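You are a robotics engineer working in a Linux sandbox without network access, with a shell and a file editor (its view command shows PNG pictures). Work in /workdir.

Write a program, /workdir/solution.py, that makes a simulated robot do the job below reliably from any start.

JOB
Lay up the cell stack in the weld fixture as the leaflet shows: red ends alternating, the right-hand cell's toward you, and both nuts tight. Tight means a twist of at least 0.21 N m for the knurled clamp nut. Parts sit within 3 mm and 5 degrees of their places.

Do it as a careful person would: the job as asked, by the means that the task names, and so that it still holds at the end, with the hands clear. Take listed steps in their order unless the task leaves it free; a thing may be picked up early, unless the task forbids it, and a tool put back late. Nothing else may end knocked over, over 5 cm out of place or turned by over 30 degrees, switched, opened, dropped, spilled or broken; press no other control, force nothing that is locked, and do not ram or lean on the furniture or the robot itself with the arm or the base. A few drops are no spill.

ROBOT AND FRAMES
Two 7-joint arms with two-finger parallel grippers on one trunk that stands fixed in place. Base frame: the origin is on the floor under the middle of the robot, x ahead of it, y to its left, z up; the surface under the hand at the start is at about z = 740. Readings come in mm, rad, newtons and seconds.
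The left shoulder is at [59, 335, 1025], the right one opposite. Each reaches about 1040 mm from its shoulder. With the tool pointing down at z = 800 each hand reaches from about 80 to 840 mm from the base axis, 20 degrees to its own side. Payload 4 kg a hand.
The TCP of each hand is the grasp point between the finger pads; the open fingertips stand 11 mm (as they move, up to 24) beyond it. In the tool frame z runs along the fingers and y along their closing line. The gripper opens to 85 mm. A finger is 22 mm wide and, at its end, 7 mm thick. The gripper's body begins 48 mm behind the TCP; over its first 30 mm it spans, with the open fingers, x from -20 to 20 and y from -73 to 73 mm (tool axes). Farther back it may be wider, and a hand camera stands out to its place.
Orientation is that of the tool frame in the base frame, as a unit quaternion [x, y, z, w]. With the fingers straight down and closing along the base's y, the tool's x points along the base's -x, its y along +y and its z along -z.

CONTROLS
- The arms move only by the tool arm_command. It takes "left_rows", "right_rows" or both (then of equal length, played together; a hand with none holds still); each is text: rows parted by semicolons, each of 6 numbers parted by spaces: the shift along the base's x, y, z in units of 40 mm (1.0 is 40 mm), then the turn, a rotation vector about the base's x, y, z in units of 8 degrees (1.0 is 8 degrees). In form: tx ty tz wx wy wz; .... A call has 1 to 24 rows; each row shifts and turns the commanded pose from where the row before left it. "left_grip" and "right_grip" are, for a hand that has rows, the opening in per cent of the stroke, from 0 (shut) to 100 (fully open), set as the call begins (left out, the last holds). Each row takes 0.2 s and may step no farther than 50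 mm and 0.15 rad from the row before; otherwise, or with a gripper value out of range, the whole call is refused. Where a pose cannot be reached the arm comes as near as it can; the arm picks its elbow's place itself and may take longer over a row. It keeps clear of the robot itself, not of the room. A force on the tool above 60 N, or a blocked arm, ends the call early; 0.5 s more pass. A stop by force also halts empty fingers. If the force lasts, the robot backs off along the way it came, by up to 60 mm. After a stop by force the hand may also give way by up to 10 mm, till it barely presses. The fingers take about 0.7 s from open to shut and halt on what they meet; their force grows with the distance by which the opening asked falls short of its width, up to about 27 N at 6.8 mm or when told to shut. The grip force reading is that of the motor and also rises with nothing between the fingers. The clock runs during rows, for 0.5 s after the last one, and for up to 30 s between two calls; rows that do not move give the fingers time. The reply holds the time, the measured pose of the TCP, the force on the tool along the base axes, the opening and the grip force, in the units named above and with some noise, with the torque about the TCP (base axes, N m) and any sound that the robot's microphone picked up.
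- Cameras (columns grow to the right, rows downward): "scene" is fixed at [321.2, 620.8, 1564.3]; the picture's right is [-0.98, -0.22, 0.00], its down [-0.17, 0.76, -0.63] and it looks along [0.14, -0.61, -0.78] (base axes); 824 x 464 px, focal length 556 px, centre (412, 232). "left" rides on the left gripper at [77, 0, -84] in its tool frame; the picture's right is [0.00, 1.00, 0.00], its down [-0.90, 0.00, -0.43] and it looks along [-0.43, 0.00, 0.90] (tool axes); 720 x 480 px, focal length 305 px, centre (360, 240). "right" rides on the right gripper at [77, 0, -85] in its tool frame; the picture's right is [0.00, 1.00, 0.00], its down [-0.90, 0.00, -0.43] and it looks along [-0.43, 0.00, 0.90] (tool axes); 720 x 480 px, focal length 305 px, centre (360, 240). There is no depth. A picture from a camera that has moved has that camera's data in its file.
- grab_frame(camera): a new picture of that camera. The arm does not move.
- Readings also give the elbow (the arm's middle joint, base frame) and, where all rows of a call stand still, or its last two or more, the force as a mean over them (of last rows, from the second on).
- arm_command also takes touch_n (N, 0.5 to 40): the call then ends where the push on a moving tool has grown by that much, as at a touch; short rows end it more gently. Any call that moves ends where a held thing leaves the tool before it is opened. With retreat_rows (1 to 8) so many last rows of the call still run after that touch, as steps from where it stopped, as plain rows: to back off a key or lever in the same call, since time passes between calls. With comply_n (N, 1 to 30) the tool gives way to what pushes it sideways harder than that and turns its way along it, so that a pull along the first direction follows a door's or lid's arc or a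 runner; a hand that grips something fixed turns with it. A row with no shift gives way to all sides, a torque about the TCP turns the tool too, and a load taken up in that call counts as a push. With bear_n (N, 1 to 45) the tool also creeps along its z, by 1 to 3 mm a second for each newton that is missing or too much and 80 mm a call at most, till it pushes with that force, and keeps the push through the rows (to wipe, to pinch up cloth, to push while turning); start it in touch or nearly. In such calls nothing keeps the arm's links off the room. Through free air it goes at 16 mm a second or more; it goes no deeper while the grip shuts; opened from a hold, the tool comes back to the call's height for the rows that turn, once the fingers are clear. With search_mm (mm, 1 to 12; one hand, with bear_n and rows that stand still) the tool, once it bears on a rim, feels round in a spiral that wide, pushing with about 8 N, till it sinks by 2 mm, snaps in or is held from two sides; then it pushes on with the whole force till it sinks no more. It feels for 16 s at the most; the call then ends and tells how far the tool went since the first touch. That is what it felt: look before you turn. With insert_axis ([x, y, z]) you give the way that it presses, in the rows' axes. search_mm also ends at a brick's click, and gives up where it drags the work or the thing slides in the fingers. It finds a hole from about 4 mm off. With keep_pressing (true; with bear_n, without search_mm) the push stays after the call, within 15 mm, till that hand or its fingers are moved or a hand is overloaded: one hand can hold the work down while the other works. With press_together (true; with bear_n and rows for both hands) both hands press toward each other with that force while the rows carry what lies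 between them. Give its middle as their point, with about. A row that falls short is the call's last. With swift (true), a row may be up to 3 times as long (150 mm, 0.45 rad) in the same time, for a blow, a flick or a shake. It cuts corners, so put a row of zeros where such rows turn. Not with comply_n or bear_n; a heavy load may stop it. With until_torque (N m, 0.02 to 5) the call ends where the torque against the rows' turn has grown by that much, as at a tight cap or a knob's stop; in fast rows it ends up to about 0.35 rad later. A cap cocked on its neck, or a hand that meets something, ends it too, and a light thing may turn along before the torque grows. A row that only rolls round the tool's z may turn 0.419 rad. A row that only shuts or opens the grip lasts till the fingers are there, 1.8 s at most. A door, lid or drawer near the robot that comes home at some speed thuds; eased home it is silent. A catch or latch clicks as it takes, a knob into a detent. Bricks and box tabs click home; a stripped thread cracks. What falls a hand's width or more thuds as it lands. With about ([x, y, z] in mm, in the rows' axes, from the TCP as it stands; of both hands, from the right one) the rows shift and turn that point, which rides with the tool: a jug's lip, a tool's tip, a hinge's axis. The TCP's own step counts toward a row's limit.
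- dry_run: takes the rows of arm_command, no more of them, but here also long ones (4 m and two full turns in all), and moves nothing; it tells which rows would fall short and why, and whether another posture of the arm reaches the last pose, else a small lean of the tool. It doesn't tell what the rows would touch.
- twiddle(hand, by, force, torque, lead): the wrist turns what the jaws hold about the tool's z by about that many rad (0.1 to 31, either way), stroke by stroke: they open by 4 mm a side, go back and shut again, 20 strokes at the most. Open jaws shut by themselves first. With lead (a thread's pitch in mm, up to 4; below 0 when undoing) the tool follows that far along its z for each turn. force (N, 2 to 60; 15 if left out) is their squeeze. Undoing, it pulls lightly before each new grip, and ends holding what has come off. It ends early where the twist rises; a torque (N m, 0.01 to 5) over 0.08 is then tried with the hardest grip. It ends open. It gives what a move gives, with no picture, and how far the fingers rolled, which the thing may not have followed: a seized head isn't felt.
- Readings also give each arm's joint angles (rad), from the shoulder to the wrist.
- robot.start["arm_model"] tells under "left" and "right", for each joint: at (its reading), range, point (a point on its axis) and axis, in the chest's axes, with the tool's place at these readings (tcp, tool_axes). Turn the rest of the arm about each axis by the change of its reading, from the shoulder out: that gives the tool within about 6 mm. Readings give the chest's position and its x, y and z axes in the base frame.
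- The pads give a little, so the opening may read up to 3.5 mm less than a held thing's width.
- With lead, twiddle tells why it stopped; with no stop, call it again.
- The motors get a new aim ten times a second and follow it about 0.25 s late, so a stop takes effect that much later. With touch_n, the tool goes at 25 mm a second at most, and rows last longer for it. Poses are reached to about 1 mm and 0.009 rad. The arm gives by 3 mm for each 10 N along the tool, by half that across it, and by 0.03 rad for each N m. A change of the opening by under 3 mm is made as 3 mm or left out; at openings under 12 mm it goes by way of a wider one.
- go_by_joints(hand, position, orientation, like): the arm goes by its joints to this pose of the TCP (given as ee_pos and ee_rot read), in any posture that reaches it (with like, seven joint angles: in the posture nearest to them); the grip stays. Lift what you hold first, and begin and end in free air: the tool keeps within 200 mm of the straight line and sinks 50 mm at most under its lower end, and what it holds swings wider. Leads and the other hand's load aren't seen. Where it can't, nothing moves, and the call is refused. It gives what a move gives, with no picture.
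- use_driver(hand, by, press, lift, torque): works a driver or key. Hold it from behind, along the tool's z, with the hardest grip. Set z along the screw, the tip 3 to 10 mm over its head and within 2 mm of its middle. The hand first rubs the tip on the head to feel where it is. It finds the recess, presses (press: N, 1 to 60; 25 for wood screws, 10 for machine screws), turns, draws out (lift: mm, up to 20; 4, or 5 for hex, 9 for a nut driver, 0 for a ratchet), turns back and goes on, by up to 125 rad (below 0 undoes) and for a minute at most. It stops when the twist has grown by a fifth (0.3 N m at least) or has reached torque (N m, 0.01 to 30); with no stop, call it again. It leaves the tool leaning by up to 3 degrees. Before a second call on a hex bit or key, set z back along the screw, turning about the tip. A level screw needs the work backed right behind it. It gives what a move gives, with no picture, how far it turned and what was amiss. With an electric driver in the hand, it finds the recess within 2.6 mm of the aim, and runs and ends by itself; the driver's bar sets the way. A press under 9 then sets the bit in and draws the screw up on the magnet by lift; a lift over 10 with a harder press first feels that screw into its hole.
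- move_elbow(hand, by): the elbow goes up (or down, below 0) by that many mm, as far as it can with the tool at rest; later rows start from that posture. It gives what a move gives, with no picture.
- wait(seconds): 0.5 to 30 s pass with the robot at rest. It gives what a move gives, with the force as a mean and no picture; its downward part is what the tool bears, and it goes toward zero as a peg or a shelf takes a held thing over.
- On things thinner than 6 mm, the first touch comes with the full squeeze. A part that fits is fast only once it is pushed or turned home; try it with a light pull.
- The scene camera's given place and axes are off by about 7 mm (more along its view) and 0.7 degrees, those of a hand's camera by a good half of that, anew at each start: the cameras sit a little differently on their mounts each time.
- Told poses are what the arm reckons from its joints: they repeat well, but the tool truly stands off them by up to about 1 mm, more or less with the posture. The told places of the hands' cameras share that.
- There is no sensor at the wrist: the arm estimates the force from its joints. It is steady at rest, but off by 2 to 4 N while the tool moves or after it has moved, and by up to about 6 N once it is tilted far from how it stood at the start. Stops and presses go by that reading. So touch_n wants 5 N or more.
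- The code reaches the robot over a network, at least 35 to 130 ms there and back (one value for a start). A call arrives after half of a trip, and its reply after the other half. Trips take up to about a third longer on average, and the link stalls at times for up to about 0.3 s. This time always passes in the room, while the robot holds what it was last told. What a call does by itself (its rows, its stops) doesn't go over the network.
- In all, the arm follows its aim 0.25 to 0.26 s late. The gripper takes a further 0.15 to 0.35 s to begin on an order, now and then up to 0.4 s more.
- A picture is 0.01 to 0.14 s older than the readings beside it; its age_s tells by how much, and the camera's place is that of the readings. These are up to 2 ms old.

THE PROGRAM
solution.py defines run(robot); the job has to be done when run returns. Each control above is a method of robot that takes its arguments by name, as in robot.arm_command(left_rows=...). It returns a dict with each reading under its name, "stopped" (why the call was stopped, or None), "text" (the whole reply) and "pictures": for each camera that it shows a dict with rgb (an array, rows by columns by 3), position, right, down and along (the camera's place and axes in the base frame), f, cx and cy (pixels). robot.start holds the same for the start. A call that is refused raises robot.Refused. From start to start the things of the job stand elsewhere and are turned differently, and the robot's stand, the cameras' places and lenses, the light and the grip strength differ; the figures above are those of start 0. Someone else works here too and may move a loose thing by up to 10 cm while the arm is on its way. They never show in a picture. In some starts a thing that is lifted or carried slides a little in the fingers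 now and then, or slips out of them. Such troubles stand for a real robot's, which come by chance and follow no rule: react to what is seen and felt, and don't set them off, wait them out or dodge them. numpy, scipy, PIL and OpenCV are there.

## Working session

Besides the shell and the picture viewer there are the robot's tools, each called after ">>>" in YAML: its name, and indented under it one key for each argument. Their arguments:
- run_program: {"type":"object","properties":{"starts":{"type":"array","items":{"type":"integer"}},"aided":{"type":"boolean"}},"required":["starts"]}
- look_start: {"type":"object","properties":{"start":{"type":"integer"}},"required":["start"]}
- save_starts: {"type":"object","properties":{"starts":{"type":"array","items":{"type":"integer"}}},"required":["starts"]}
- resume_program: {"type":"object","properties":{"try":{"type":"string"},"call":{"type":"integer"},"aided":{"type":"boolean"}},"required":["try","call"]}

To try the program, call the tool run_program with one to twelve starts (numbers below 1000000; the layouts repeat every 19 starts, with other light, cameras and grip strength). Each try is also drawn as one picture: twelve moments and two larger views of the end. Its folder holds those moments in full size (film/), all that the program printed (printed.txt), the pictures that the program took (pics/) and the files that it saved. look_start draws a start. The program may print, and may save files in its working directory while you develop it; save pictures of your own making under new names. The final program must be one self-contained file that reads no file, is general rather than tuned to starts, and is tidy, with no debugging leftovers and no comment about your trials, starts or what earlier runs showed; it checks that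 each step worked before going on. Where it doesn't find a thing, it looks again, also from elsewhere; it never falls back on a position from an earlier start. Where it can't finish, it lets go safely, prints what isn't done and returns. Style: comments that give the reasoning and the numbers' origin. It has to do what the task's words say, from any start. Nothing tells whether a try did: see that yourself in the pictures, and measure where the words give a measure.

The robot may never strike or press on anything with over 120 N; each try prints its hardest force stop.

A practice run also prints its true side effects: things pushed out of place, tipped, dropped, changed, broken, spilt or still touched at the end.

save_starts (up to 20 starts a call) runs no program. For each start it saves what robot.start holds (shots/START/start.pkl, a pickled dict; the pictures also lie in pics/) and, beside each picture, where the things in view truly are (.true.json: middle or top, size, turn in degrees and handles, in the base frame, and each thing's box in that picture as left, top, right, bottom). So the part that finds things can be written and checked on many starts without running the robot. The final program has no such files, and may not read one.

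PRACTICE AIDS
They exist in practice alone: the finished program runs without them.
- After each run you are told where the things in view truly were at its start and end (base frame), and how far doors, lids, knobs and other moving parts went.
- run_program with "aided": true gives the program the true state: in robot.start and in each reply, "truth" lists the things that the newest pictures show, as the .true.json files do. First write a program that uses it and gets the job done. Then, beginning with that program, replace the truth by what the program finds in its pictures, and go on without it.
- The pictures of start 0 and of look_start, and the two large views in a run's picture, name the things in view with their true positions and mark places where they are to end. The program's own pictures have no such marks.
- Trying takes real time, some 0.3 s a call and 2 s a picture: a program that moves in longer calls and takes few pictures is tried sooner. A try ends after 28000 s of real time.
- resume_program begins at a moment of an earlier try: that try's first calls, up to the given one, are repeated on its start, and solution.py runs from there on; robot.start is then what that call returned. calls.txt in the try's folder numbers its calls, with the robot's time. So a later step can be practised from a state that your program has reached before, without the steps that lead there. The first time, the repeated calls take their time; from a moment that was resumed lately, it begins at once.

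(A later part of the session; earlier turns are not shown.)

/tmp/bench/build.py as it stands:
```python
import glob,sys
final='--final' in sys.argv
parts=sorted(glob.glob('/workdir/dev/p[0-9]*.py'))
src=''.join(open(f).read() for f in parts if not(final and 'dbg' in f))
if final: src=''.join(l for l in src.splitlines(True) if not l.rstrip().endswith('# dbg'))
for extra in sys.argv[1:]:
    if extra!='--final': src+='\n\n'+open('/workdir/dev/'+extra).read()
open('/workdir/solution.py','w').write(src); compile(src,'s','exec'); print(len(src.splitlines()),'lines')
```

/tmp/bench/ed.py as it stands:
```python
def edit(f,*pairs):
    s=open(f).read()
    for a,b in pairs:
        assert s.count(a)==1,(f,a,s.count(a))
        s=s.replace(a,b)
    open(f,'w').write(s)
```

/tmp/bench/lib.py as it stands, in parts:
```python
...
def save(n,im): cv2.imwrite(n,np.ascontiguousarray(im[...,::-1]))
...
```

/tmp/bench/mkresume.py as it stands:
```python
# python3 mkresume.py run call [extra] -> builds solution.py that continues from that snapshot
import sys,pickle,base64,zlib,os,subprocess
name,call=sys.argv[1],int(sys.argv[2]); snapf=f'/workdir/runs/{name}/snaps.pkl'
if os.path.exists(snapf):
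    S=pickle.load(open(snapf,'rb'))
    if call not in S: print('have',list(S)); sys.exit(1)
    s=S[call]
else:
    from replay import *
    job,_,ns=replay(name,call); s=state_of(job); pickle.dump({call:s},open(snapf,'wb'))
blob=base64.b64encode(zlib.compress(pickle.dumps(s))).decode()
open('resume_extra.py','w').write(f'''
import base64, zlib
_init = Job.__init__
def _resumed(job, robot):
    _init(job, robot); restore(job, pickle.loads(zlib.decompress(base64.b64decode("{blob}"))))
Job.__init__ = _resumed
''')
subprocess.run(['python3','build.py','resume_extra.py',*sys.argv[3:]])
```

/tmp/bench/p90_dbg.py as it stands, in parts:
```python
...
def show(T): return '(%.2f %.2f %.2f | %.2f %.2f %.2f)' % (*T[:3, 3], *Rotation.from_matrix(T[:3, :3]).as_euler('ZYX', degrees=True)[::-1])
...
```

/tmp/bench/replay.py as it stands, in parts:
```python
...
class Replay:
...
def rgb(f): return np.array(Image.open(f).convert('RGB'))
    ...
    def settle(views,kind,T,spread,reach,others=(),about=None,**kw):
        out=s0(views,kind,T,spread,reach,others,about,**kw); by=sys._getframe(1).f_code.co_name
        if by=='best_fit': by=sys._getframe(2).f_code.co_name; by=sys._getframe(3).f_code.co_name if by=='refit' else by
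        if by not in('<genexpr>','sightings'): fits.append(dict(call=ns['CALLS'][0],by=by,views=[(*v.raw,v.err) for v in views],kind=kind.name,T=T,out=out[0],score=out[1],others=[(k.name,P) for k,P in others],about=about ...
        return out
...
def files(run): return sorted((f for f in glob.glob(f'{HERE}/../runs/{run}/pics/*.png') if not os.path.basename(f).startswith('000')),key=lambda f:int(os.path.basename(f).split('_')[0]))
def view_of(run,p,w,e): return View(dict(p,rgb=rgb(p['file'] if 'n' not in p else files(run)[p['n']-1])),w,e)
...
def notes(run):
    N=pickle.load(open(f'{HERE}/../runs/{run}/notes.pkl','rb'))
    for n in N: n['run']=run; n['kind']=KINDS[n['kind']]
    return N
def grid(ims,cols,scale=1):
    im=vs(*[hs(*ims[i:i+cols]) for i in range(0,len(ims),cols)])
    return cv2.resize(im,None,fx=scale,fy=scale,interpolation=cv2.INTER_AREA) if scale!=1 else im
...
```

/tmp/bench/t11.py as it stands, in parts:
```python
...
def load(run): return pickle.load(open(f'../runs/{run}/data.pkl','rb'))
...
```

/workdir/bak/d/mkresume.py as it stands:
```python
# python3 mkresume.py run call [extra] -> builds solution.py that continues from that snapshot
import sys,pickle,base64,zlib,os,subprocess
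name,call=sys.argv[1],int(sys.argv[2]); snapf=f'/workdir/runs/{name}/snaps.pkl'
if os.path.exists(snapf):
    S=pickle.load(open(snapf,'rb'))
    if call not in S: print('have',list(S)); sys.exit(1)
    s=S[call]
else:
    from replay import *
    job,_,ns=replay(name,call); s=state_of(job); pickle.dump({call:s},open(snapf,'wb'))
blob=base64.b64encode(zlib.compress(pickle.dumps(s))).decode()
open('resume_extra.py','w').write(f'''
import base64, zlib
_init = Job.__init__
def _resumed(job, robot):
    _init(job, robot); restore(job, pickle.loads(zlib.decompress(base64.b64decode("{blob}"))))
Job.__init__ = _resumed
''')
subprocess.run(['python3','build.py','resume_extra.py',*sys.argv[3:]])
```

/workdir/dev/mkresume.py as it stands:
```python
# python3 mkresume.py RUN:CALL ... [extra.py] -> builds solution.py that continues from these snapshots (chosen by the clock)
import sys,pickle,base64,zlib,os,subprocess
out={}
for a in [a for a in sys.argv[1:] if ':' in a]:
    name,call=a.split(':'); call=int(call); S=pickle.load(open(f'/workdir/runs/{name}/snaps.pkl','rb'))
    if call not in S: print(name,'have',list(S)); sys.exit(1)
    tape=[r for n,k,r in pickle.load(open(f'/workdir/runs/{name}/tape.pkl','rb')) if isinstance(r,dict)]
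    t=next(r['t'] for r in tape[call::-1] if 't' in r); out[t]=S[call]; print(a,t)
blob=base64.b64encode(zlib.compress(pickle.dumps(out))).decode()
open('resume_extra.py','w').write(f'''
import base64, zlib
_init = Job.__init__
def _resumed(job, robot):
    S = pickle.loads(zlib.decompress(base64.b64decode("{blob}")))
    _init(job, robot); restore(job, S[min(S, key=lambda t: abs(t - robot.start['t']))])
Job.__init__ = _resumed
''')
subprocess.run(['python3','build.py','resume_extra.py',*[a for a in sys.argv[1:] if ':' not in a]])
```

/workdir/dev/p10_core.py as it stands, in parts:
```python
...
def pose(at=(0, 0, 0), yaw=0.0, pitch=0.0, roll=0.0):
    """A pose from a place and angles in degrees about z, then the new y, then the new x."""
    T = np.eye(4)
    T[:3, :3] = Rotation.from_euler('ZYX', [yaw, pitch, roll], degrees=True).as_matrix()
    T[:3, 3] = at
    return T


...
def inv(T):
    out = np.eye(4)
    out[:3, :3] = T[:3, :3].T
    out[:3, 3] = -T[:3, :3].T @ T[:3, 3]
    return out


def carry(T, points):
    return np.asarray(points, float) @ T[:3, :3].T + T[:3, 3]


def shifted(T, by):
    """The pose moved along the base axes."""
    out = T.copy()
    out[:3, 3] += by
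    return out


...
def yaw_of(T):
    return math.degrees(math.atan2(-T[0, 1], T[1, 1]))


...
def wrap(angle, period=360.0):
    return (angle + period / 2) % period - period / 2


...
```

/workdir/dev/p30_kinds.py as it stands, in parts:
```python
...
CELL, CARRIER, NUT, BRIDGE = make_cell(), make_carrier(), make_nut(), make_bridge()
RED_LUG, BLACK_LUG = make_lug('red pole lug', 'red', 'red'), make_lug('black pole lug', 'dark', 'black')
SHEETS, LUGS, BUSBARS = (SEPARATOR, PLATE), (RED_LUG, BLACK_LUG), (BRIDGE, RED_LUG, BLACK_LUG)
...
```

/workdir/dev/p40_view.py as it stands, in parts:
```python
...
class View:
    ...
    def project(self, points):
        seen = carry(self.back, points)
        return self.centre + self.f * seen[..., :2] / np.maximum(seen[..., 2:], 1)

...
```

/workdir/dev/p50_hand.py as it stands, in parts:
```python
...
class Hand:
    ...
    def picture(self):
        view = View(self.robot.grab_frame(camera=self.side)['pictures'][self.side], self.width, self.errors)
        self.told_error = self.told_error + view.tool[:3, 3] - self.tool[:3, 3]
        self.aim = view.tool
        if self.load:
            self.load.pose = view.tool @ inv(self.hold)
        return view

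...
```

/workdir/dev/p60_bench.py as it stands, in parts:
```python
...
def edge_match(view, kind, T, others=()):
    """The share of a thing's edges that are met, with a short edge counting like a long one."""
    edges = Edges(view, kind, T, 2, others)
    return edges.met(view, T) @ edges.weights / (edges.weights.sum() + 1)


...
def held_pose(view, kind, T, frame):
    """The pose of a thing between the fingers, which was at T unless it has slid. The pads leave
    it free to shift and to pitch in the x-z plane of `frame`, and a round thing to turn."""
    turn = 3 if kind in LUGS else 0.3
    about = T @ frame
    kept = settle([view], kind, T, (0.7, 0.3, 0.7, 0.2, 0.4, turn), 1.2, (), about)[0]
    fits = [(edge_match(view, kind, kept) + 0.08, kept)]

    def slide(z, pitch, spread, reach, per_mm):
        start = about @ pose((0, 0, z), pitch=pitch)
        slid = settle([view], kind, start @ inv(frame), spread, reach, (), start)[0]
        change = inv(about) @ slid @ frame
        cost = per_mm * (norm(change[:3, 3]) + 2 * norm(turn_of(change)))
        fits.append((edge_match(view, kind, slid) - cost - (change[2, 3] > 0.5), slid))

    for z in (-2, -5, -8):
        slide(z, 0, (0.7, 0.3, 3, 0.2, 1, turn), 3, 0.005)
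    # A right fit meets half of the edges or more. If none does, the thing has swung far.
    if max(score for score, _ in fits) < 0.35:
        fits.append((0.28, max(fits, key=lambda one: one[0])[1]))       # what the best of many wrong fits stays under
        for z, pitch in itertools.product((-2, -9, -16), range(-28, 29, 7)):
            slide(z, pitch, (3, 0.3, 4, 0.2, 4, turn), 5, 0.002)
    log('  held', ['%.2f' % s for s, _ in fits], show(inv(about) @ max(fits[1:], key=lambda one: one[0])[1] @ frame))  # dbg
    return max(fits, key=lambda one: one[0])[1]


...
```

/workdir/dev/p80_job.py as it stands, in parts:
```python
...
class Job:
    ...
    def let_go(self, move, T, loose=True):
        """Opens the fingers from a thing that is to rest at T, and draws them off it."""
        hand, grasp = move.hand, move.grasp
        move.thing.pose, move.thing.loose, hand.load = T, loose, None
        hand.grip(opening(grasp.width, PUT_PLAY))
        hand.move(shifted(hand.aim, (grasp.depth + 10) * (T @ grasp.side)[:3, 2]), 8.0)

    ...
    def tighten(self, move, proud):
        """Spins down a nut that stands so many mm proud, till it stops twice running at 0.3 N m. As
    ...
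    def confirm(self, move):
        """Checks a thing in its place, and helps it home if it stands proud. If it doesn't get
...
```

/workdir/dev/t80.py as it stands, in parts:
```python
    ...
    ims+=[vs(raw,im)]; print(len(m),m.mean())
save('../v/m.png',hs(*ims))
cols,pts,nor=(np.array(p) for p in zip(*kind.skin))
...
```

```bash
cd /workdir/dev; sed -n 327,362p ../runs/042_start111/log.txt | cut -c1-165; python3 - <<'E'
from replay import *
N=notes('042_start111')
print([(i,n.get('call'),n['what'] if 'what' in n else list(n)) for i,n in enumerate(N) if n['kind'] is RED_LUG][:3])
print([(i,n.get('call')) for i,n in enumerate(N) if n['kind'] is RED_LUG])
E
```

```text
[518 1188s] red lug   right cost 2.6 place side [ 0  0 22  0  0  0] w 16 depth 14.7 lean 0 (354.53 -154.06 741.01 | -0.02 -0.03 12.96) -> (490.49 -111.27 848.80 | 0.
[520 1193s]   inspect True (-0.32 -0.30 0.00 | 0.01 -0.00 -0.32)
[523 1197s]   hover [0.72 0.68] 0.84 (-0.04 0.04 -0.02 | 0.03 -0.00 -0.03) (354.23 -154.39 741.00 | 0.02 -0.03 12.61)
[526 1201s]   gripped 16.0 42.8 [ 1.6 -0.7  3.1] (-0.46 -0.30 -0.19 | 0.17 -0.30 0.10)
[531 1208s]   held ['0.70', '0.61', '0.61', '0.25'] (0.21 0.06 -0.19 | -0.02 -0.52 1.29)
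[531 1208s]   in hand (0.03 0.04 -0.03 | -0.01 -0.09 1.04) w 16.0
[531 1208s]   TRUTH gauge off [ 1.36  0.92 -0.73] tilt 1 mine 0.4
[533 1209s]   held ['0.74', '0.66', '0.66', '0.25'] (0.18 0.01 -0.23 | -0.01 -0.36 0.40)
[533 1209s]   in hand (0.01 0.01 -0.04 | -0.01 -0.07 0.23) w 16.0
[533 1209s]   TRUTH gauge off [ 2.17  1.14 -1.41] tilt 0 mine 0.2
[533 1209s]   anchor 0.65 (0.36 -0.01 0.05 | -0.09 0.12 -0.35) miss (-0.03 0.14 17.45 | 0.28 -0.27 0.31)
[535 1210s]   held ['0.77', '0.69', '0.68', '0.18'] (0.05 0.01 -0.07 | -0.01 -0.17 -0.07)
[535 1210s]   in hand (-0.02 0.01 0.02 | -0.01 -0.04 -0.09) w 16.0
[535 1210s]   TRUTH gauge off [ 1.36  0.51 -1.05] tilt 1 mine 0.3
[535 1210s]   anchor 0.64 (0.32 -0.00 0.16 | -0.10 0.10 -0.31) miss (-0.24 -0.28 13.00 | 0.00 0.13 0.22)
[536 1212s]   fed True short 0 (-0.22 -0.48 5.90 | -0.04 0.11 -0.33) [ 2.  -1.4  2.2]
[536 1212s]   CAUGHT
[539 1214s]   held ['0.66', '0.53', '0.52', '0.14'] (0.08 -0.06 0.09 | -0.04 -0.12 4.96)
[539 1214s]   in hand (0.06 -0.06 0.11 | -0.04 -0.03 5.26) w 16.0
[539 1214s]   TRUTH gauge off [ 1.59  1.32 -0.68] tilt 0 mine 0.3
[541 1216s]   held ['0.67', '0.56', '0.56', '0.13'] (0.16 0.12 -0.14 | 0.04 -0.26 -4.38)
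[541 1216s]   in hand (-0.07 0.14 0.15 | 0.02 -0.04 -3.28) w 16.0
[541 1216s]   TRUTH gauge off [ 1.26  0.35 -1.18] tilt 0 mine 0.3
[541 1216s]   anchor 0.66 (0.45 0.04 0.17 | -0.09 0.10 -0.32) miss (-0.20 -0.07 17.10 | 0.16 -0.36 -2.45)
[543 1217s]   held ['0.69', '0.60', '0.59', '0.17'] (-0.14 0.04 0.19 | 0.01 -0.14 -1.24)
[543 1217s]   in hand (-0.13 0.03 0.16 | 0.01 -0.03 -1.20) w 16.0
[543 1217s]   TRUTH gauge off [ 1.93  0.99 -1.13] tilt 0 mine 0.1
[543 1217s]   anchor 0.65 (0.27 -0.05 -0.13 | -0.11 0.10 -0.29) miss (0.25 0.36 12.36 | 0.01 -0.08 -1.61)
[544 1219s]   fed True short 0 (0.19 -0.31 6.25 | 0.08 -0.32 -0.25) [ 0.8 -1.6  2.5]
[544 1219s]   CAUGHT
[547 1221s]   held ['0.66', '0.57', '0.57', '0.21'] (-0.06 -0.03 0.07 | -0.01 -0.08 0.92)
[547 1221s]   in hand (-0.08 -0.03 0.09 | -0.01 -0.02 0.93) w 16.0
[547 1221s]   TRUTH gauge off [ 1.54  0.67 -0.76] tilt 1 mine 0.3
[549 1222s]   held ['0.68', '0.58', '0.58', '0.14'] (-0.07 0.04 0.09 | 0.01 -0.07 -1.64)
[549 1222s]   in hand (-0.08 0.04 0.09 | 0.01 -0.02 -1.66) w 16.0
[549 1222s]   TRUTH gauge off [ 1.71  1.04 -0.99] tilt 0 mine 0.2
[(49, 531, ['tag', 'call', 'kind', 'grasp', 'frame', 'T', 'view', 'truth', 'out', 'run']), (50, 533, ['tag', 'call', 'kind', 'grasp', 'frame', 'T', 'view', 'truth', 'out', 'run']), (51, 535, ['tag', 'call', 'kind', 'grasp', 'frame', 'T', 'view', 'truth', 'out', 'run'])]
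[(49, 531), (50, 533), (51, 535), (52, 539), (53, 541), (54, 543), (55, 547), (56, 549), (57, 551), (58, 555), (59, 557), (60, 559), (61, 563), (62, 565), (63, 567), (64, 571), (65, 573), (66, 575), (67, 577), (68, 579), (69, 583), (70, 585), (71, 587), (72, 591), (73, 593), (74, 595), (75, 601), (76, 620), (77, 622), (78, 624)]
```

```bash
cd /workdir/dev; cat > t86.py <<'E'
from replay import *
N=notes('042_start111'); ims=[]
for i in (51,52,54,56,60,66):
    n=N[i]; v=view_of(n['run'],*n['view']); T=n['T']; fr=n['frame']; out=[]
    for yaw in (0,-30,-20,-10,10,20,30):
        start=T@fr@pose(yaw=yaw)
        S=settle([v],n['kind'],start@inv(fr),(0.7,0.3,0.7,0.2,0.4,5),2,(),start)[0]
        out.append('%d:%.0f=%.2f'%(yaw,yaw_of(S),edge_match(v,n['kind'],S)))
    tr=[t['yaw'] for t in (n['truth'] or []) if 'red pole' in t['name']]
    print(i,'%.0f'%yaw_of(T),tr,' '.join(out))
    c=v.project(carry(T,(0,0,5))[None])[0].astype(int); im=rgb(files(n['run'])[n['view'][0]['n']-1])
    ims.append(cv2.resize(im[c[1]-50:c[1]+50,c[0]-60:c[0]+60],None,fx=4,fy=4,interpolation=cv2.INTER_CUBIC))
Image.fromarray(grid(ims,3)).save('../v/m.png')
E
python3 t86.py
```

```text
51 -0 [89.0] 0:-0=0.69 -30:-29=0.57 -20:-14=0.60 -10:-1=0.68 10:1=0.68 20:14=0.61 30:28=0.60
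52 -0 [106.0] 0:6=0.61 -30:-29=0.59 -20:-17=0.61 -10:-15=0.60 10:14=0.67 20:15=0.67 30:25=0.61
54 -1 [103.0] 0:-3=0.61 -30:-31=0.59 -20:-18=0.62 -10:-6=0.61 10:13=0.72 20:15=0.71 30:16=0.68
56 -0 [104.0] 0:-2=0.60 -30:-26=0.60 -20:-22=0.60 -10:-8=0.58 10:11=0.69 20:17=0.66 30:27=0.62
60 -1 [101.0] 0:-4=0.60 -30:-35=0.59 -20:-19=0.62 -10:-7=0.60 10:12=0.69 20:14=0.67 30:16=0.64
66 -1 [106.0] 0:-0=0.61 -30:-30=0.61 -20:-16=0.62 -10:-2=0.60 10:13=0.66 20:19=0.67 30:22=0.65
```

View /workdir/v/m.png

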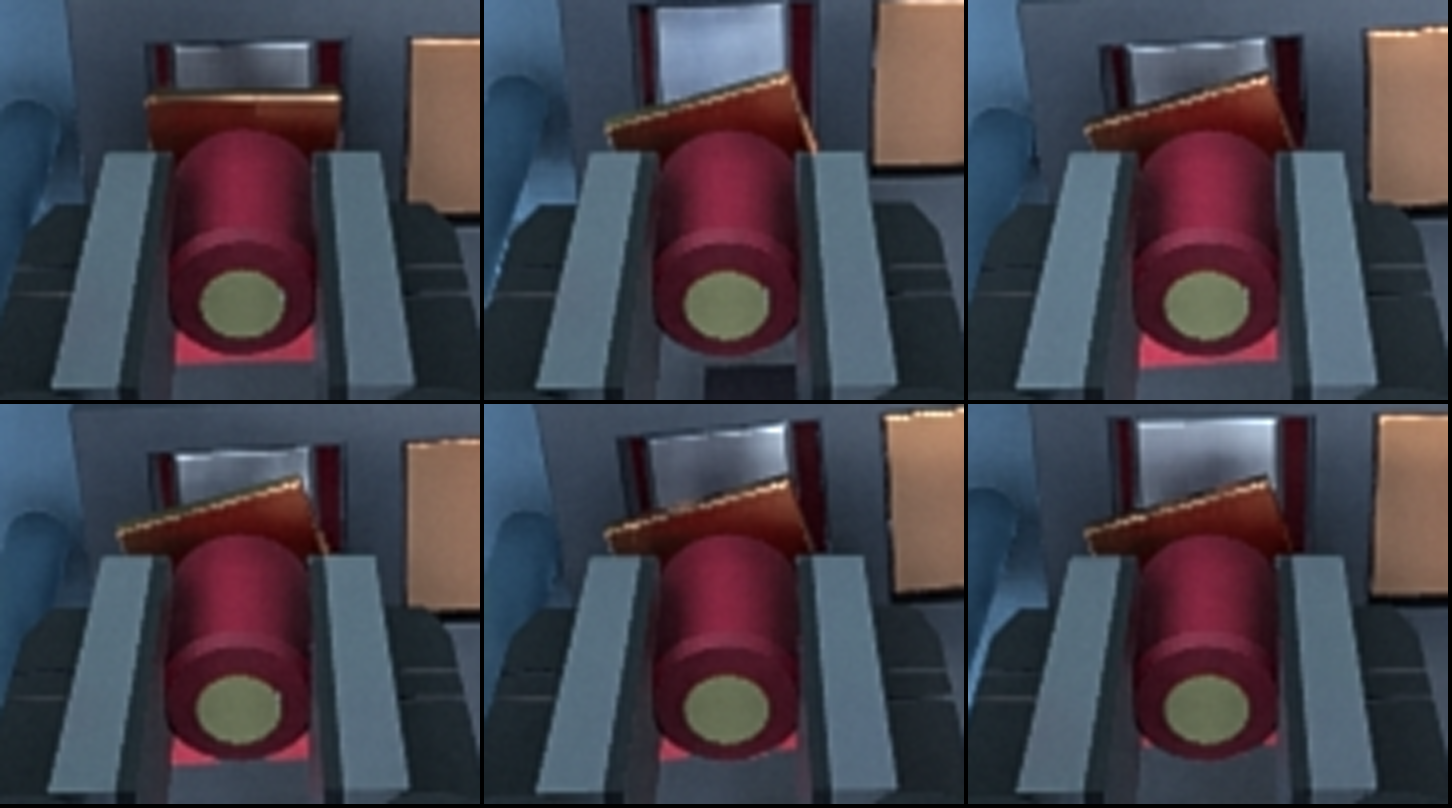

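```bash
cd /workdir/dev; cat > /tmp/e.py <<'E'
from ed import edit
edit('p60_bench.py', ("""    turn = 3 if kind in LUGS else 0.3
    about = T @ frame
    kept = settle([view], kind, T, (0.7, 0.3, 0.7, 0.2, 0.4, turn), 1.2, (), about)[0]
    fits = [(edge_match(view, kind, kept) + 0.08, kept)]
""","""    turn, about, fits = 3 if kind in LUGS else 0.3, T @ frame, []
    # A lug that is turned by 15 degrees meets about 0.08 more of its edges once the fit is turned too.
    for yaw in (0, -10, 10, -20, 20) if kind in LUGS else (0,):
        start = about @ pose(yaw=yaw)
        kept = settle([view], kind, start @ inv(frame), (0.7, 0.3, 0.7, 0.2, 0.4, turn), 1.2, (), start)[0]
        fits.append((edge_match(view, kind, kept) + (0.045 if yaw else 0.08), kept))
"""),
("""show(inv(about) @ max(fits[1:], key""","""show(inv(about) @ max(fits[1:], key"""))
E
PYTHONPATH=. python3 /tmp/e.py; python3 build.py; cat > t87.py <<'E'
from replay import *
import lib
lib.log=lambda *a:None
for run in sys.argv[1:]:
    out=[]
    for i,n in enumerate(notes(run)):
        if n['kind'] in LUGS and n['tag']=='gauge':
            v=view_of(n['run'],*n['view'])
            with contextlib.redirect_stdout(io.StringIO()): S=held_pose(v,n['kind'],n['T'],n['frame'])
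            out.append('%.0f'%wrap(yaw_of(inv(n['out'])@S)))
    print(run,' '.join(out))
E
python3 t87.py 042_start{111,103,128,130,131,139} 040_start{60,61,62,63,64,66} 036_start{54,55,57,58,59}
```

```text
2707 lines
042_start111 0 0 0 0 0 0 12 14 14 12 12 18 11 11 14 12 19 13 17 20 20 20 21 16 12 11 11 5 -0 -0 -0 -0 -0
042_start103 0 0 -0 0 0 0 -0
042_start128 0 -0 -0 -0 -0 0 0 0 0
042_start130 0 0 0 -0 -0 0 0 0 -0
042_start131 0 0 0 -0 0 -0
042_start139 -0 0 0 0 0 0 0 0 0 0 0 0 0 0 0 0
040_start60 7 -0 4 0 0 0
040_start61 -0 -0 -0 -0 0
040_start62 -0 -0 0 -0 0 -0
040_start63 -0 0 0 -0 0 0 0 0 0 -0
040_start64 -0 -0 -0 -0 -0 -0
040_start66 0 -0 0 -0 -0 0 -0 0 -0 0 -0 0 0 0 -0 0 0 -0 -9 0 0 0 0 -0 0 0 -0 -0 -0 -0 0 0 0 -0 -0 -0 0 0 0 0 0 -0
036_start54 0 -0 0 0 0
036_start55 -0 -0 -0 -0 0 -0 0 0 0 0 -0
036_start57 0 -0 0
036_start58 -0 -0 0 -0 -0 0 -0 -0 -0
036_start59 -0 0 -0
```

```bash
cd /workdir/dev; grep -n " lug  " ../runs/040_start60/log.txt ../runs/040_start66/log.txt | cut -c1-130; awk '/ lug  /{f=1} f' ../runs/040_start60/log.txt | grep -v "TRUTH gauge" | head -24 | cut -c1-150; python3 - <<'E'
from replay import *
ims=[]
for run,idx in (('040_start60',(0,1,2)),('040_start66',(17,18,19))):
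    N=[n for n in notes(run) if n['kind'] in LUGS and n['tag']=='gauge']
    for i in idx:
        n=N[i]; v=view_of(n['run'],*n['view']); T=n['T']
        tr=[t['yaw'] for t in (n['truth'] or []) if n['kind'].name[:5] in t['name'] and 'lug' in t['name']]
        print(run,n['call'],'%.0f'%yaw_of(T),'%.0f'%yaw_of(n['out']),tr)
        c=v.project(carry(T,(0,0,5))[None])[0].astype(int); im=rgb(files(n['run'])[n['view'][0]['n']-1])
        ims.append(cv2.resize(im[c[1]-50:c[1]+50,c[0]-60:c[0]+60],None,fx=3,fy=3,interpolation=cv2.INTER_CUBIC))
Image.fromarray(grid(ims,3)).save('../v/m.png')
E
```

```text
../runs/040_start60/log.txt:473:[983 2818s] black lug   left cost 2.8 place side [ 0  0 22  0  0  0] w 16 depth 14.7 lean 0 (508.6
../runs/040_start60/log.txt:490:[1010 2856s] red lug   right cost 7.3 place side [ 0  0 22  0  0 90] w 16 depth 14.7 lean -6 (705.
../runs/040_start66/log.txt:334:[607 1504s] black lug   left cost 2.8 place side [   0    0   22    0    0 -150] w 16 depth 14.7 l
../runs/040_start66/log.txt:359:[639 1544s] red lug   right cost 2.4 place side [  0   0  22   0   0 180] w 16 depth 14.7 lean 0 (
../runs/040_start66/log.txt:366:[660 1583s] red lug   right cost 2.2 place side [  0   0  22   0   0 180] w 16 depth 14.7 lean 0 (
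../runs/040_start66/log.txt:503:[758 1682s] red lug   left cost 2.5 place side [   0    0   22    0    0 -120] w 16 depth 14.7 lea
../runs/040_start66/log.txt:505:[761 1687s] red lug   left cost 2.5 place side [   0    0   22    0    0 -120] w 16 depth 14.7 lea
../runs/040_start66/log.txt:554:[903 2102s] red lug   right cost 2.3 place side [  0   0  22   0   0 180] w 16 depth 14.7 lean 0 (
[983 2818s] black lug   left cost 2.8 place side [ 0  0 22  0  0  0] w 16 depth 14.7 lean 0 (508.68 80.28 740.34 | -0.07 0.07 30.11) -> (540.99 -70.24
[985 2822s]   inspect True (0.01 -0.23 -0.01 | 0.01 -0.00 -0.03)
[988 2825s]   hover [0.7  0.66] 0.2 (-0.12 0.19 -0.05 | 0.03 -0.00 0.04) (508.61 80.19 740.29 | -0.03 0.06 30.13)
[991 2830s]   gripped 16.1 41.8 [0.9 0.5 0.6] (0.04 0.02 -0.47 | 0.03 -0.28 -0.00)
[996 2837s]   held ['0.64', '-0.47', '0.18', '0.13'] (0.24 -0.01 -2.51 | -0.02 0.02 2.40)
[996 2837s]   in hand (0.28 -0.04 0.34 | -0.03 -0.01 3.31) w 15.6
[998 2838s]   held ['0.68', '0.60', '0.59', '0.12'] (-0.13 0.01 0.26 | -0.01 -0.25 1.02)
[998 2838s]   in hand (-0.09 0.01 0.18 | -0.01 -0.05 1.07) w 15.6
[998 2838s]   anchor 0.61 (0.36 0.04 0.10 | -0.08 0.14 0.06) miss (-0.21 -0.01 17.45 | 0.09 -0.59 0.95)
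[1000 2840s]   held ['0.67', '0.55', '0.55', '0.13'] (0.23 -0.07 -0.29 | -0.05 -0.34 4.32)
[1000 2840s]   in hand (0.03 -0.07 -0.06 | -0.04 -0.06 4.47) w 15.6
[1000 2840s]   anchor 0.62 (0.19 0.09 0.24 | -0.07 0.10 0.09) miss (0.13 -0.01 13.01 | -0.17 0.43 4.39)
[1001 2842s]   fed True short 0 (-0.23 -0.05 -0.29 | -0.10 -0.17 0.21) [0.5 0.4 0.6]
[1008 2851s]   seated [0.66 0.65] 0.64 (-0.02 0.10 0.58 | -0.13 -0.19 3.68) [0.65 0.66]
[1010 2856s] red lug   right cost 7.3 place side [ 0  0 22  0  0 90] w 16 depth 14.7 lean -6 (705.72 8.65 739.86 | -0.07 0.07 100.03) -> (540.91 -161.
[1012 2861s]   inspect True (-0.05 -0.13 0.00 | 0.03 0.00 0.34)
[1015 2864s]   hover [0.75 0.71] 0.96 (0.00 0.06 0.04 | 0.08 0.00 -0.41) (705.80 8.61 739.90 | 0.05 0.08 99.96)
[1018 2869s]   gripped 16.1 42.2 [ 1.4 -0.5  0.6] (0.15 -0.02 -0.60 | 0.13 0.03 -0.02)
[1023 2877s]   held ['0.70', '0.62', '0.61', '0.60'] (-0.34 -0.04 0.09 | -0.01 -0.13 -0.49)
[1023 2877s]   in hand (-0.36 -0.03 0.11 | -0.01 -0.03 -0.51) w 16.1
[1025 2878s]   held ['0.73', '0.65', '0.65', '0.22'] (-0.24 -0.02 0.37 | -0.01 0.02 0.57)
[1025 2878s]   in hand (-0.16 0.01 0.24 | 0.00 0.01 -0.36) w 16.1
[1025 2878s]   anchor 0.66 (-0.26 0.07 0.47 | 0.09 -0.17 -0.11) miss (0.59 -0.19 17.03 | 0.06 0.22 -0.34)
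[1027 2879s]   held ['0.73', '0.64', '0.63', '0.17'] (-0.13 -0.00 0.20 | -0.01 -0.02 0.99)
040_start60 996 0 4 [104.0]
040_start60 998 -0 1 [100.0]
040_start60 1000 -0 4 [99.0]
040_start66 703 180 177 [92.0]
040_start66 705 -180 177 [95.0]
040_start66 707 -180 179 [98.0]
```

View /workdir/v/m.png

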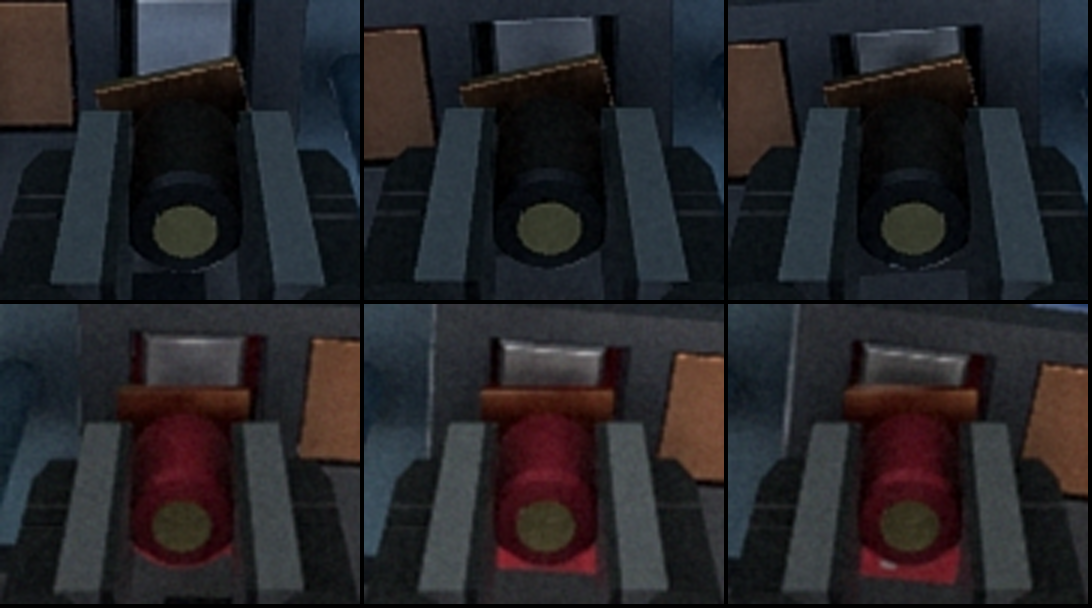

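```bash
cd /workdir/dev; python3 - <<'E'
import pickle
S=pickle.load(open('/workdir/runs/042_start139/snaps.pkl','rb')); print([k for k in S if 330<k<470])
E
sed -n '/^class Move/,/^class Planner/p' p70_plan.py | head -30; sed -n '/def arrivals/,/def direct/p' p70_plan.py; cat p90_dbg.py | grep -n "def restore" -A14
```

```text
[339, 403, 439, 457, 461]
class Move:
    """A hand takes a thing from its origin to a goal: its place, a free spot, or, with relay,
    the other hand, which then takes it to its place."""

    def __init__(self, cost, hand, grasp, thing, goal, place=None, relay=False, swing=0.0):
        self.cost, self.hand, self.grasp, self.thing, self.swing = cost, hand, grasp, thing, swing
        self.goal, self.place, self.relay, self.rescue = goal, place, relay, thing.fallen
        self.origin = thing.pose        # where it is put down if the move can't be finished


AWKWARD = 8.5       # an easy move costs 1 to 5


class Planner:
    def arrivals(self, place):
        """The moves that would have brought it to a place in whose guides it is already."""
        holds = list(itertools.product(self.hands, GRASPS[self.kind]))
        return [Move(grasp.cost + cost, hand, grasp, self.thing, T, place)
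                for (hand, grasp), ways in place_costs(holds, place, self.fixture, self.obstacles).items() for cost, T in ways]

    def indirect(self, place):
        return self.staging(place) + (self.rolling() + self.raising() + self.relays(place) if self.thing.fallen else [])

    def free_spots(self, rest):
        """Poses on bare mat with room round them, those nearest to the fixture's front first."""
        low, high = bounds(solids([(self.kind, rest)]))
        low, high = low.min(0) - 12, high.max(0) + 12
        foot = np.array(list(itertools.product(np.arange(low[0], high[0] + 4, 5), np.arange(low[1], high[1] + 4, 5), [0])))
        places = carry(self.fixture, list(itertools.product(range(-300, 61, 20), range(-400, 501, 20), [0])))
        places = places[np.argsort(np.linalg.norm(places - carry(self.fixture, (-190, 0, 0)), axis=1))]
        yaws = range(0, 360 if tilt_of(self.thing.pose) > 8 else self.kind.period or 90, 90)
        bare = np.array([self.bench.is_bare(places[:, None] + carry(pose(yaw=yaw), foot)).all(1) for yaw in yaws])
        for i, j in zip(*np.nonzero(bare.T)):
            T = pose(places[i], yaws[j]) @ rest
            if gap(solids([(self.kind, T)]), self.obstacles) > 20:
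                yield T

    def staging(self, place):
        """Upright onto a free spot, from which it can go to its place. Sheets don't stand by themselves."""
        finals = place_costs(list(itertools.product(self.hands, GRASPS[self.kind])), place, self.fixture, self.obstacles)
        moves, spots = [], 0
        for T in itertools.islice(self.free_spots(np.eye(4)), 200 * bool(self.lifts and finals and self.kind not in SHEETS)):
            puts = put_costs(self.lifts, T, 0, self.obstacles)
            again = pick_costs(self.hands, self.bench, Thing(self.kind, T), self.obstacles) if puts else {}
            rest = min((again[hold] + cost for hold in again for cost, _ in finals.get(hold, ())), default=None)
            if rest is not None:
                moves += [Move(self.picks[hold] + cost + rest, *hold, self.thing, T) for hold, cost in puts.items()]
                spots += 1
                if spots == 12:
                    break
        return moves

    def rolling(self):
        """A small part that lies on its back is first set on its side, with its top toward a hand."""
        moves, half = [], 14.65 if self.kind is NUT else 12
        if self.kind not in SMALL or tilt_of(self.thing.pose) < 115:
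            return moves
        for side in (pose(half * Z, pitch=90), pose(half * Z, pitch=-90)):
            for T in itertools.islice(self.free_spots(side), 8):
                again = pick_costs(self.hands, self.bench, Thing(self.kind, T), self.obstacles)
                rest = min((cost for (_, grasp), cost in again.items() if grasp.use == 'place'), default=math.inf)
                for hand, grasp in self.lifts if rest < math.inf else ():
                    # A nut can be set down at any turn: that at which the fingers are level.
                    goal = T @ pose(yaw=-yaw_of(grasp.side) * (self.kind is NUT))
                    moves += [Move(self.lifts[hand, grasp] + cost + rest + abs(abs(grasp.lean) - 45) / 10, hand, grasp, self.thing, goal)
                              for cost in put_costs([(hand, grasp)], goal, 0, self.obstacles).values()]
        return moves

    def raising(self):
        """A lying cell is tipped up about the lower edge of its foot."""
        moves = []
        for (hand, grasp), cost in self.picks.items():
            arc = rising(self.thing.pose) if grasp.use == 'raise' else ()
            if not arc or gap(solids([(CELL, T) for T in arc[3:]]), self.obstacles) < self.touch:
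                continue
            for swing in np.linspace(0, grasp.lean, 4):
                tools = swung(arc, grasp.pose, swing)
                tools.append(shifted(tools[-1], 30 * Z))
                more = max(strain(hand, T, CELL) for T in tools) + crowding(clearance(tools, (34,), self.obstacles))
                if more < math.inf:
                    moves.append(Move(cost + more + 3 + abs(swing) / 30, hand, grasp, self.thing, arc[-1], swing=swing))
        return moves

    def takings(self, taker, place):
        """The second halves of a hand-over, best first."""
        grasps = [grasp for grasp in GRASPS[self.kind] + RESCUES[self.kind]
                  if grasp.pick is grasp.pose and grasp.lean in (-30, -15, 0, 12, 15, 24, 30)]
        moves = [Move(cost + grasp.cost, taker, grasp, self.thing, T, place) for (_, grasp), ways
                 in place_costs([(taker, grasp) for grasp in grasps], place, self.fixture, self.obstacles).items()
                 for cost, T in [min(ways, key=lambda way: way[0])]]
        return sorted(moves, key=lambda move: move.cost)

    def meetings(self, giver, hold, width, takings):
        """(cost, the thing's pose, taking) for handing it over above the fixture. Both tools lean
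        alike, each with its wrist on its own side."""
        found, grip = [], solids([(make_gripper(w), hold @ pose((0, 0, -z))) for w, z in ((width, 0), (OPEN, 0), (OPEN, 40))])
        for taking in takings:
            grasp = taking.grasp
            room = gap(solids([(make_gripper(grasp.width + 20), grasp.pose @ pose((0, 0, -z))) for z in (0, 30)]), grip, 15)
            a, b = hold[:3, 2], grasp.pose[:3, 2]
            if room < 4 or a @ b > 0.7:
                continue
            left, up = unit(b - a) * giver.sign, -unit(a + b + 1e-3 * np.cross(a, X))
            up = unit(up - left * (up @ left))
            level = np.eye(4)
            level[:3, :3] = np.cross(left, up), left, up
            for yaw, pitch in itertools.product((0, -25, 25), (0, -20, -40)):
                T = pose((self.fixture[0, 3] - 30, 0, CLEAR_Z + 90), yaw, pitch) @ level @ pose(-self.kind.height / 2 * Z)
                cost = strain(giver, T @ hold, self.kind) + strain(taking.hand, T @ grasp.pose, self.kind)
                if cost < math.inf:
                    found.append((cost + taking.cost + (15 - room) / 5 + (abs(yaw) + abs(pitch + 20)) / 40, T, taking))
        return sorted(found, key=lambda one: one[0])

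    def relays(self, place):
        """To the other hand, which can take it as it has to be held for its place."""
        moves = []
        for giver, taker in (self.hands, self.hands[::-1]) if self.kind in (*SHEETS, CELL) and self.is_free(place) else ():
            grasps = sorted((grasp for hand, grasp in self.lifts if hand is giver), key=lambda grasp: self.picks[giver, grasp])
            takings = self.takings(taker, place) if grasps else []
            for grasp in grasps[:12]:
                moves += [Move(self.picks[giver, grasp] + cost + 2, giver, grasp, self.thing, T, place, relay=True)
                          for cost, T, _ in self.meetings(giver, grasp.pose, grasp.width, takings)[:1]]
        return moves

    def refuge(self, hand, grasp, otherwise):
        """Where it can be put down from a grasp: in a free slot of its rack, or on the mat any way up."""
        slots = [thing.pose @ pose((0, y, RACK_FLOOR), yaw) for thing in self.bench.things if thing.kind in RACKS
                 for y, _, kind in thing.kind.slots if kind is self.kind for yaw in (0, 180)]
        turns = dict.fromkeys((a * pitch, a * roll) for pitch, roll in self.kind.rests for a in (1, -1))
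        rests = [shifted(on_mat(self.kind, pose(pitch=pitch, roll=roll)), -BENCH_Z * Z) for pitch, roll in turns]
        for T in itertools.chain(slots, *[itertools.islice(self.free_spots(rest), 24) for rest in rests]):
            if gap(solids([(self.kind, T)]), self.obstacles) > -1 and put_costs([(hand, grasp)], T, 30, self.obstacles):
                return T
        return otherwise

    def clearing(self):
        """Out of a tight spot in which it can't be held as it should be, to be taken anew."""
        holds = sorted(self.lifts, key=self.lifts.get)[:6 * self.thing.fallen]
        return [Move(self.lifts[hold], *hold, self.thing, T) for hold in holds for T in [self.refuge(*hold, None)] if T is not None]

    def pushers(self, frame, far):
        """(cost, hand, opening, first and last tool pose, downward force) for pushing it so far along
        a frame's x. The fingers' narrow sides push, as low as they can; for a wide thing they are apart."""
        bulk = solids([(self.kind, self.thing.pose)])
        low, high = bounds(moved(bulk, inv(frame)))
        width, behind = 45 * (high[:, 1].max() - low[:, 1].min() > 70), low[:, 0].min() - 18
        for hand, turn, lean in itertools.product(self.hands, (0, 180), (0, 20, -20)):
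            for z, back in itertools.product(np.arange(max(BENCH_Z + 2 + abs(lean) / 5 - frame[2, 3], -26), 1, 6), (0, 20)):
                tools = [poking(hand, frame @ pose((x, 0, z), turn, lean), width)
                         for x in np.linspace(behind - back, behind + far + 7, 3 + far // 20)]
                above = [shifted(tools[0], up * Z) for up in range(0, 140, 20)]
                cost = abs(lean) / 20 + 3 * self.bench.snags_at(tools[0]) + max(strain(hand, tools[n], NUT) for n in (0, -1))
                if cost < math.inf and min(clearance(above, (width,), bulk), clearance(tools + above, (width,), self.obstacles)) > 2:
                    yield cost, hand, width, tools[0], tools[-1], 0
                    break

    def draggers(self, frame, far):
        """The same for sliding a thing along under the shut fingertips. It has to lie face up, and
        not slope down that way, or they would slide off. If it sinks on the way, they follow."""
        bulk, face = solids([(self.kind, self.thing.pose)]), self.thing.pose[:3, 1] * np.sign(self.thing.pose[2, 1])
        if self.kind not in (*SHEETS, CELL) or face[2] < 0.65 or face @ frame[:3, 0] > 0.15:
            return
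        flat = bounds(bulk)[0][:, 2].min() + 2 * self.kind.boxes[0][1][1] + 2 - frame[2, 3]
        for hand, turn, lean in itertools.product(self.hands, range(0, 360, 90), (0, 20, -20)):
            tools = [poking(hand, frame @ pose((x, 0, z), turn, lean), 0)
                     for x, z in ((0, 30), (0, 90), (0, 15), (far / 2, flat + 15), (far, flat + 4), (far, 30))]
            cost = 3 + abs(lean) / 10 + 3 * self.bench.snags_at(tools[0]) + max(strain(hand, tools[n], NUT) for n in (0, -1))
            if cost < math.inf and min(clearance(tools[:1], (0,), bulk), clearance(tools, (0,), self.obstacles)) > 2:
                yield cost, hand, 0, tools[0], tools[-1], 12 + 10 * self.kind.mass

    def pushed(self, shift):
        """How it would lie after a push: a large thing drops flat once it is off what it leant on."""
        T = shifted(self.thing.pose, shift)
        flat = laid_flat(self.kind, T)
        return flat if self.kind not in SMALL and gap(solids([(self.kind, flat)]), self.obstacles) > 0 else T

    def pushes(self):
        """Pushes toward the open mat and to where the fingers have room, best first. What lies
        high up is pushed only till it juts out."""
        middle, bulk = self.thing.middle, solids([(self.kind, self.thing.pose)])
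        foot = bounds(bulk)[0][:, 2].min()
        rest = shifted(self.thing.pose, -np.r_[middle[:2], foot])
        spots = np.array([carry(T, (0, 0, self.kind.height / 2)) for T in self.free_spots(rest)]).reshape(-1, 3)
        found = []
        for yaw in [*range(0, 360, 15 if self.kind in SMALL else 45), *yaw_of(self.thing.pose) + np.arange(0, 360, 90)]:
            frame, blocked = pose(middle, yaw), False
            for far in range(40, 41 if foot > BENCH_Z + 30 else 201, 40):
                blocked = min(gap(moved(bulk, pose(frame[:3, 0] * (far - n) + 1.5 * Z)), self.obstacles) for n in (0, 25)) < self.touch
                if blocked and far > 40:
                    break
                left = np.linalg.norm((spots - carry(frame, (far, 0, 0)))[:, :2], axis=1).min(initial=400)
                ways, after = [*self.pushers(frame, far), *self.draggers(frame, far)], 20
                if ways and not blocked:
                    there = Planner(self.hands, self.bench, self.thing, self.pushed(frame[:3, 0] * far))
                    after = min([after, *there.lifts.values(), *(move.cost for move in there.raising())])
                found += [(cost + left / 30 + after / 3 + far * (1 + 3 * max(frame[0, 0], 0)) / 200 + 3 * blocked, *push)
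                          for cost, *push in ways]
                if blocked:
                    break
        return sorted(found, key=lambda one: one[0])

    def way_out(self, grasp):
        """A first step, straight up or toward the hand, after which the thing can rise freely."""
        T = self.thing.pose
        steps = [50 * unit(Z + share * (T @ grasp.side)[:3, 2]) for share in (0, 0.5, 2)]
        return max(steps, key=lambda step: min(-1, gap(solids([(self.kind, shifted(T, by)) for by in (
            step / 4, step / 2, step, step + 30 * Z, step + 60 * Z)]), self.obstacles)))


def poking(hand, T, width):
    """The tool's pose with its fingertips at T, leaning as far as the arm's length needs."""
    return hand.in_reach(T @ DOWN @ pose(-fingertip(width) * Z), T[:3, 3], most=40)


def rising(T):
    """The poses of a lying cell as it is tipped upright, or none if it would then stand steeper
    than it does with one end on a rack's teeth."""
    edge = min(carry(T, [(0, y, 0) for y in (-13, 13)]), key=lambda point: point[2])
    roll = math.degrees(math.atan2(T[2, 1], T[2, 2]))
    if abs(T[2, 0]) > 0.25 or not 30 < abs(roll) < 100:
        return []
    return [nudge([*edge, *T[:3, 0] * -roll * share]) @ shifted(T, -edge) for share in np.linspace(0, 1, 16)]


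def swung(arc, hold, swing):
    """The tool's poses along an arc, on which its lean is lessened by so many degrees about the
    fingers' corners. It bears down a little, so that the cell's foot stays on the mat."""
    corner = np.array([math.copysign(11, swing), 0, fingertip(20)])
    return [shifted(T @ hold @ pose(corner, pitch=swing * n / (len(arc) - 1)) @ pose(-corner), -min(n / 2, 1.5) * Z)
            for n, T in enumerate(arc)]


def hemmed_in(hands, bench, fixture, places):
    """The low things that will be much harder to get at, if at all, once the stack stands beside them."""
    stack = [(place.kind, place.seats(fixture)[0]) for place in places if place.kind in (PLATE, CELL, CARRIER)]
    for thing in [thing for kind in SMALL for thing in bench.loose(kind)]:
        now = bench.others(thing)
        later = stack + [(kind, T) for kind, T in now if kind not in (*SHEETS, CELL, CARRIER)]
        costs = [min(pick_costs(hands, bench, thing, solids(some)).values(), default=99) for some in (now, later)]
        log("  hemmed?", thing.kind.name, costs) if costs[1] > 4 else 0  # dbg
        if costs[1] > min(costs[0] + 2.5, 98):
            yield thing
67:def restore(job, s):
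68-    kinds = {k.name: k for k in (*PARTS, *RACKS, FIXTURE, LEAFLET)}
69-    for name, T, loose, *_ in s['things']:
70-        job.bench.things.append(Thing(kinds[name], T, loose))
71-    job.bench.bare = np.unpackbits(s['bare'])[:job.bench.bare.size].reshape(job.bench.bare.shape).astype(bool)
72-    for h, v in zip(job.hands, s['hands']): h.errors, h.told_error, h.far_x, h.aim = v
73-    job.busy, job.fixture = job.hands[s['busy']], job.bench.of(FIXTURE)[0]
74-    for p, i in zip(job.places, s['places']):
75-        if i is not None:
76-            t = job.bench.things[i]; h = job.hands[0]; g = min(GRASPS[p.kind], key=lambda g: g.cost + strain(h, t.pose @ g.pose, p.kind))
77-            p.move = Move(0, h, g, t, shifted(min(p.seats(job.fixture.pose), key=lambda T: norm(turn_of(inv(T) @ t.pose))), p.thread * Z), p)
78-    for t in [t for t in job.bench.things if t.fallen]: job.bench.forget(t)
79-    for r, at in zip(RACKS, ((45.6, -260.2, 0), (35.4, 270, 0))):
80-        if not job.bench.of(r): job.bench.things.append(Thing(r, job.fixture.pose @ pose(at), False))
81-    job.bench.lost.update({kinds[k]: v if isinstance(v, list) else [v] for k, v in s.get('lost', {}).items() if len(v)})
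```

```bash
cd /workdir/dev; cat > x_nut.py <<'E'
def _do(job):
    move = next(p.move for p in job.steps[3] if p.move); hand = move.hand
    hand.aim = hand.tool
    def nut():
        v = hand.picture(); print([(t['centre'], t['yaw']) for t in v.truth or [] if 'nut' in t['name']], hand.reply['t'])
    nut()
    w = Job.wring
    def wr(j, m): nut(); w(j, m)
    Job.wring = wr
    job.tighten(move, 3); nut()
    job.let_go(move, shifted(move.goal, -move.place.thread * Z), loose=False)
    job.confirm(move); nut()
Job.do = _do
E
python3 mkresume.py 042_start139:403 x_nut.py
```

```text
2731 lines
042_start139:403 873.0
```

>>> resume_program:
  try: "042_start139"
  call: 391
  aided: true

```text
start 139: the program ran to its end; ended at 943 s after 58 calls; force stops 0; side effects: none; picture: runs/045_start139/film.png
truly, at the start (base frame, mm): prismatic cell middle [632.0, 242.0, 793.0], turned -90.0 degrees; prismatic cell middle [632.0, 184.0, 793.0], turned -90.0 degrees; prismatic cell middle [632.0, 126.0, 793.0], turned -90.0 degrees; prismatic cell middle [632.0, 68.0, 793.0], turned -90.0 degrees; pressure plate middle [642.0, -295.0, 788.0], turned -90.0 degrees; pressure plate middle [642.0, -455.0, 788.0], turned -90.0 degrees; insulating separator middle [642.0, -334.0, 786.0], turned -90.0 degrees; insulating separator middle [642.0, -376.0, 786.0], turned -90.0 degrees; insulating separator middle [642.0, -414.0, 786.0], turned -90.0 degrees; busbar carrier middle [453.0, -431.0, 753.0], turned -85.0 degrees; bridge busbar middle [516.0, 317.0, 750.0], turned 21.0 degrees; bridge busbar middle [415.0, 47.0, 750.0], turned 80.0 degrees; bridge busbar middle [425.0, 140.0, 750.0], turned 54.0 degrees; black pole lug middle [489.0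, 76.0, 751.0], turned -57.0 degrees; red pole lug middle [406.0, -56.0, 751.0], turned -80.0 degrees; knurled clamp nut middle [376.0, -131.0, 748.0], turned 74.0 degrees
truly, at the end (base frame, mm): prismatic cell middle [596.0, -69.0, 801.0], turned -90.0 degrees; prismatic cell middle [597.0, -100.0, 801.0], turned 90.0 degrees; prismatic cell middle [596.0, -130.0, 801.0], turned -90.0 degrees; prismatic cell middle [598.0, -161.0, 801.0], turned 90.0 degrees; pressure plate middle [596.0, -51.0, 796.0], turned -90.0 degrees; pressure plate middle [597.0, -179.0, 796.0], turned -90.0 degrees; insulating separator middle [597.0, -115.0, 794.0], turned -90.0 degrees; insulating separator middle [597.0, -85.0, 794.0], turned -90.0 degrees; insulating separator middle [597.0, -145.0, 794.0], turned -90.0 degrees; busbar carrier middle [597.0, -114.0, 858.0], turned -90.0 degrees; bridge busbar middle [516.0, 317.0, 750.0], turned 21.0 degrees; bridge busbar middle [415.0, 47.0, 750.0], turned 80.0 degrees; bridge busbar middle [425.0, 140.0, 750.0], turned 54.0 degrees; black pole lug middle [489.0, 76.0, 751.0], turned -57.0 degrees; red pole lug middle [406.0, -56.0, 751.0], turned -80.0 degrees; knurled clamp nut middle [597.0, -19.0, 862.0], turned -23.0 degrees
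[([597.0, -19.0, 864.0], -95.0)] 773.4
[([597.0, -19.0, 862.0], -16.0)] 863.2
[([597.0, -19.0, 862.0], -23.0)] 929.6
[([597.0, -19.0, 862.0], -23.0)] 942.3
```

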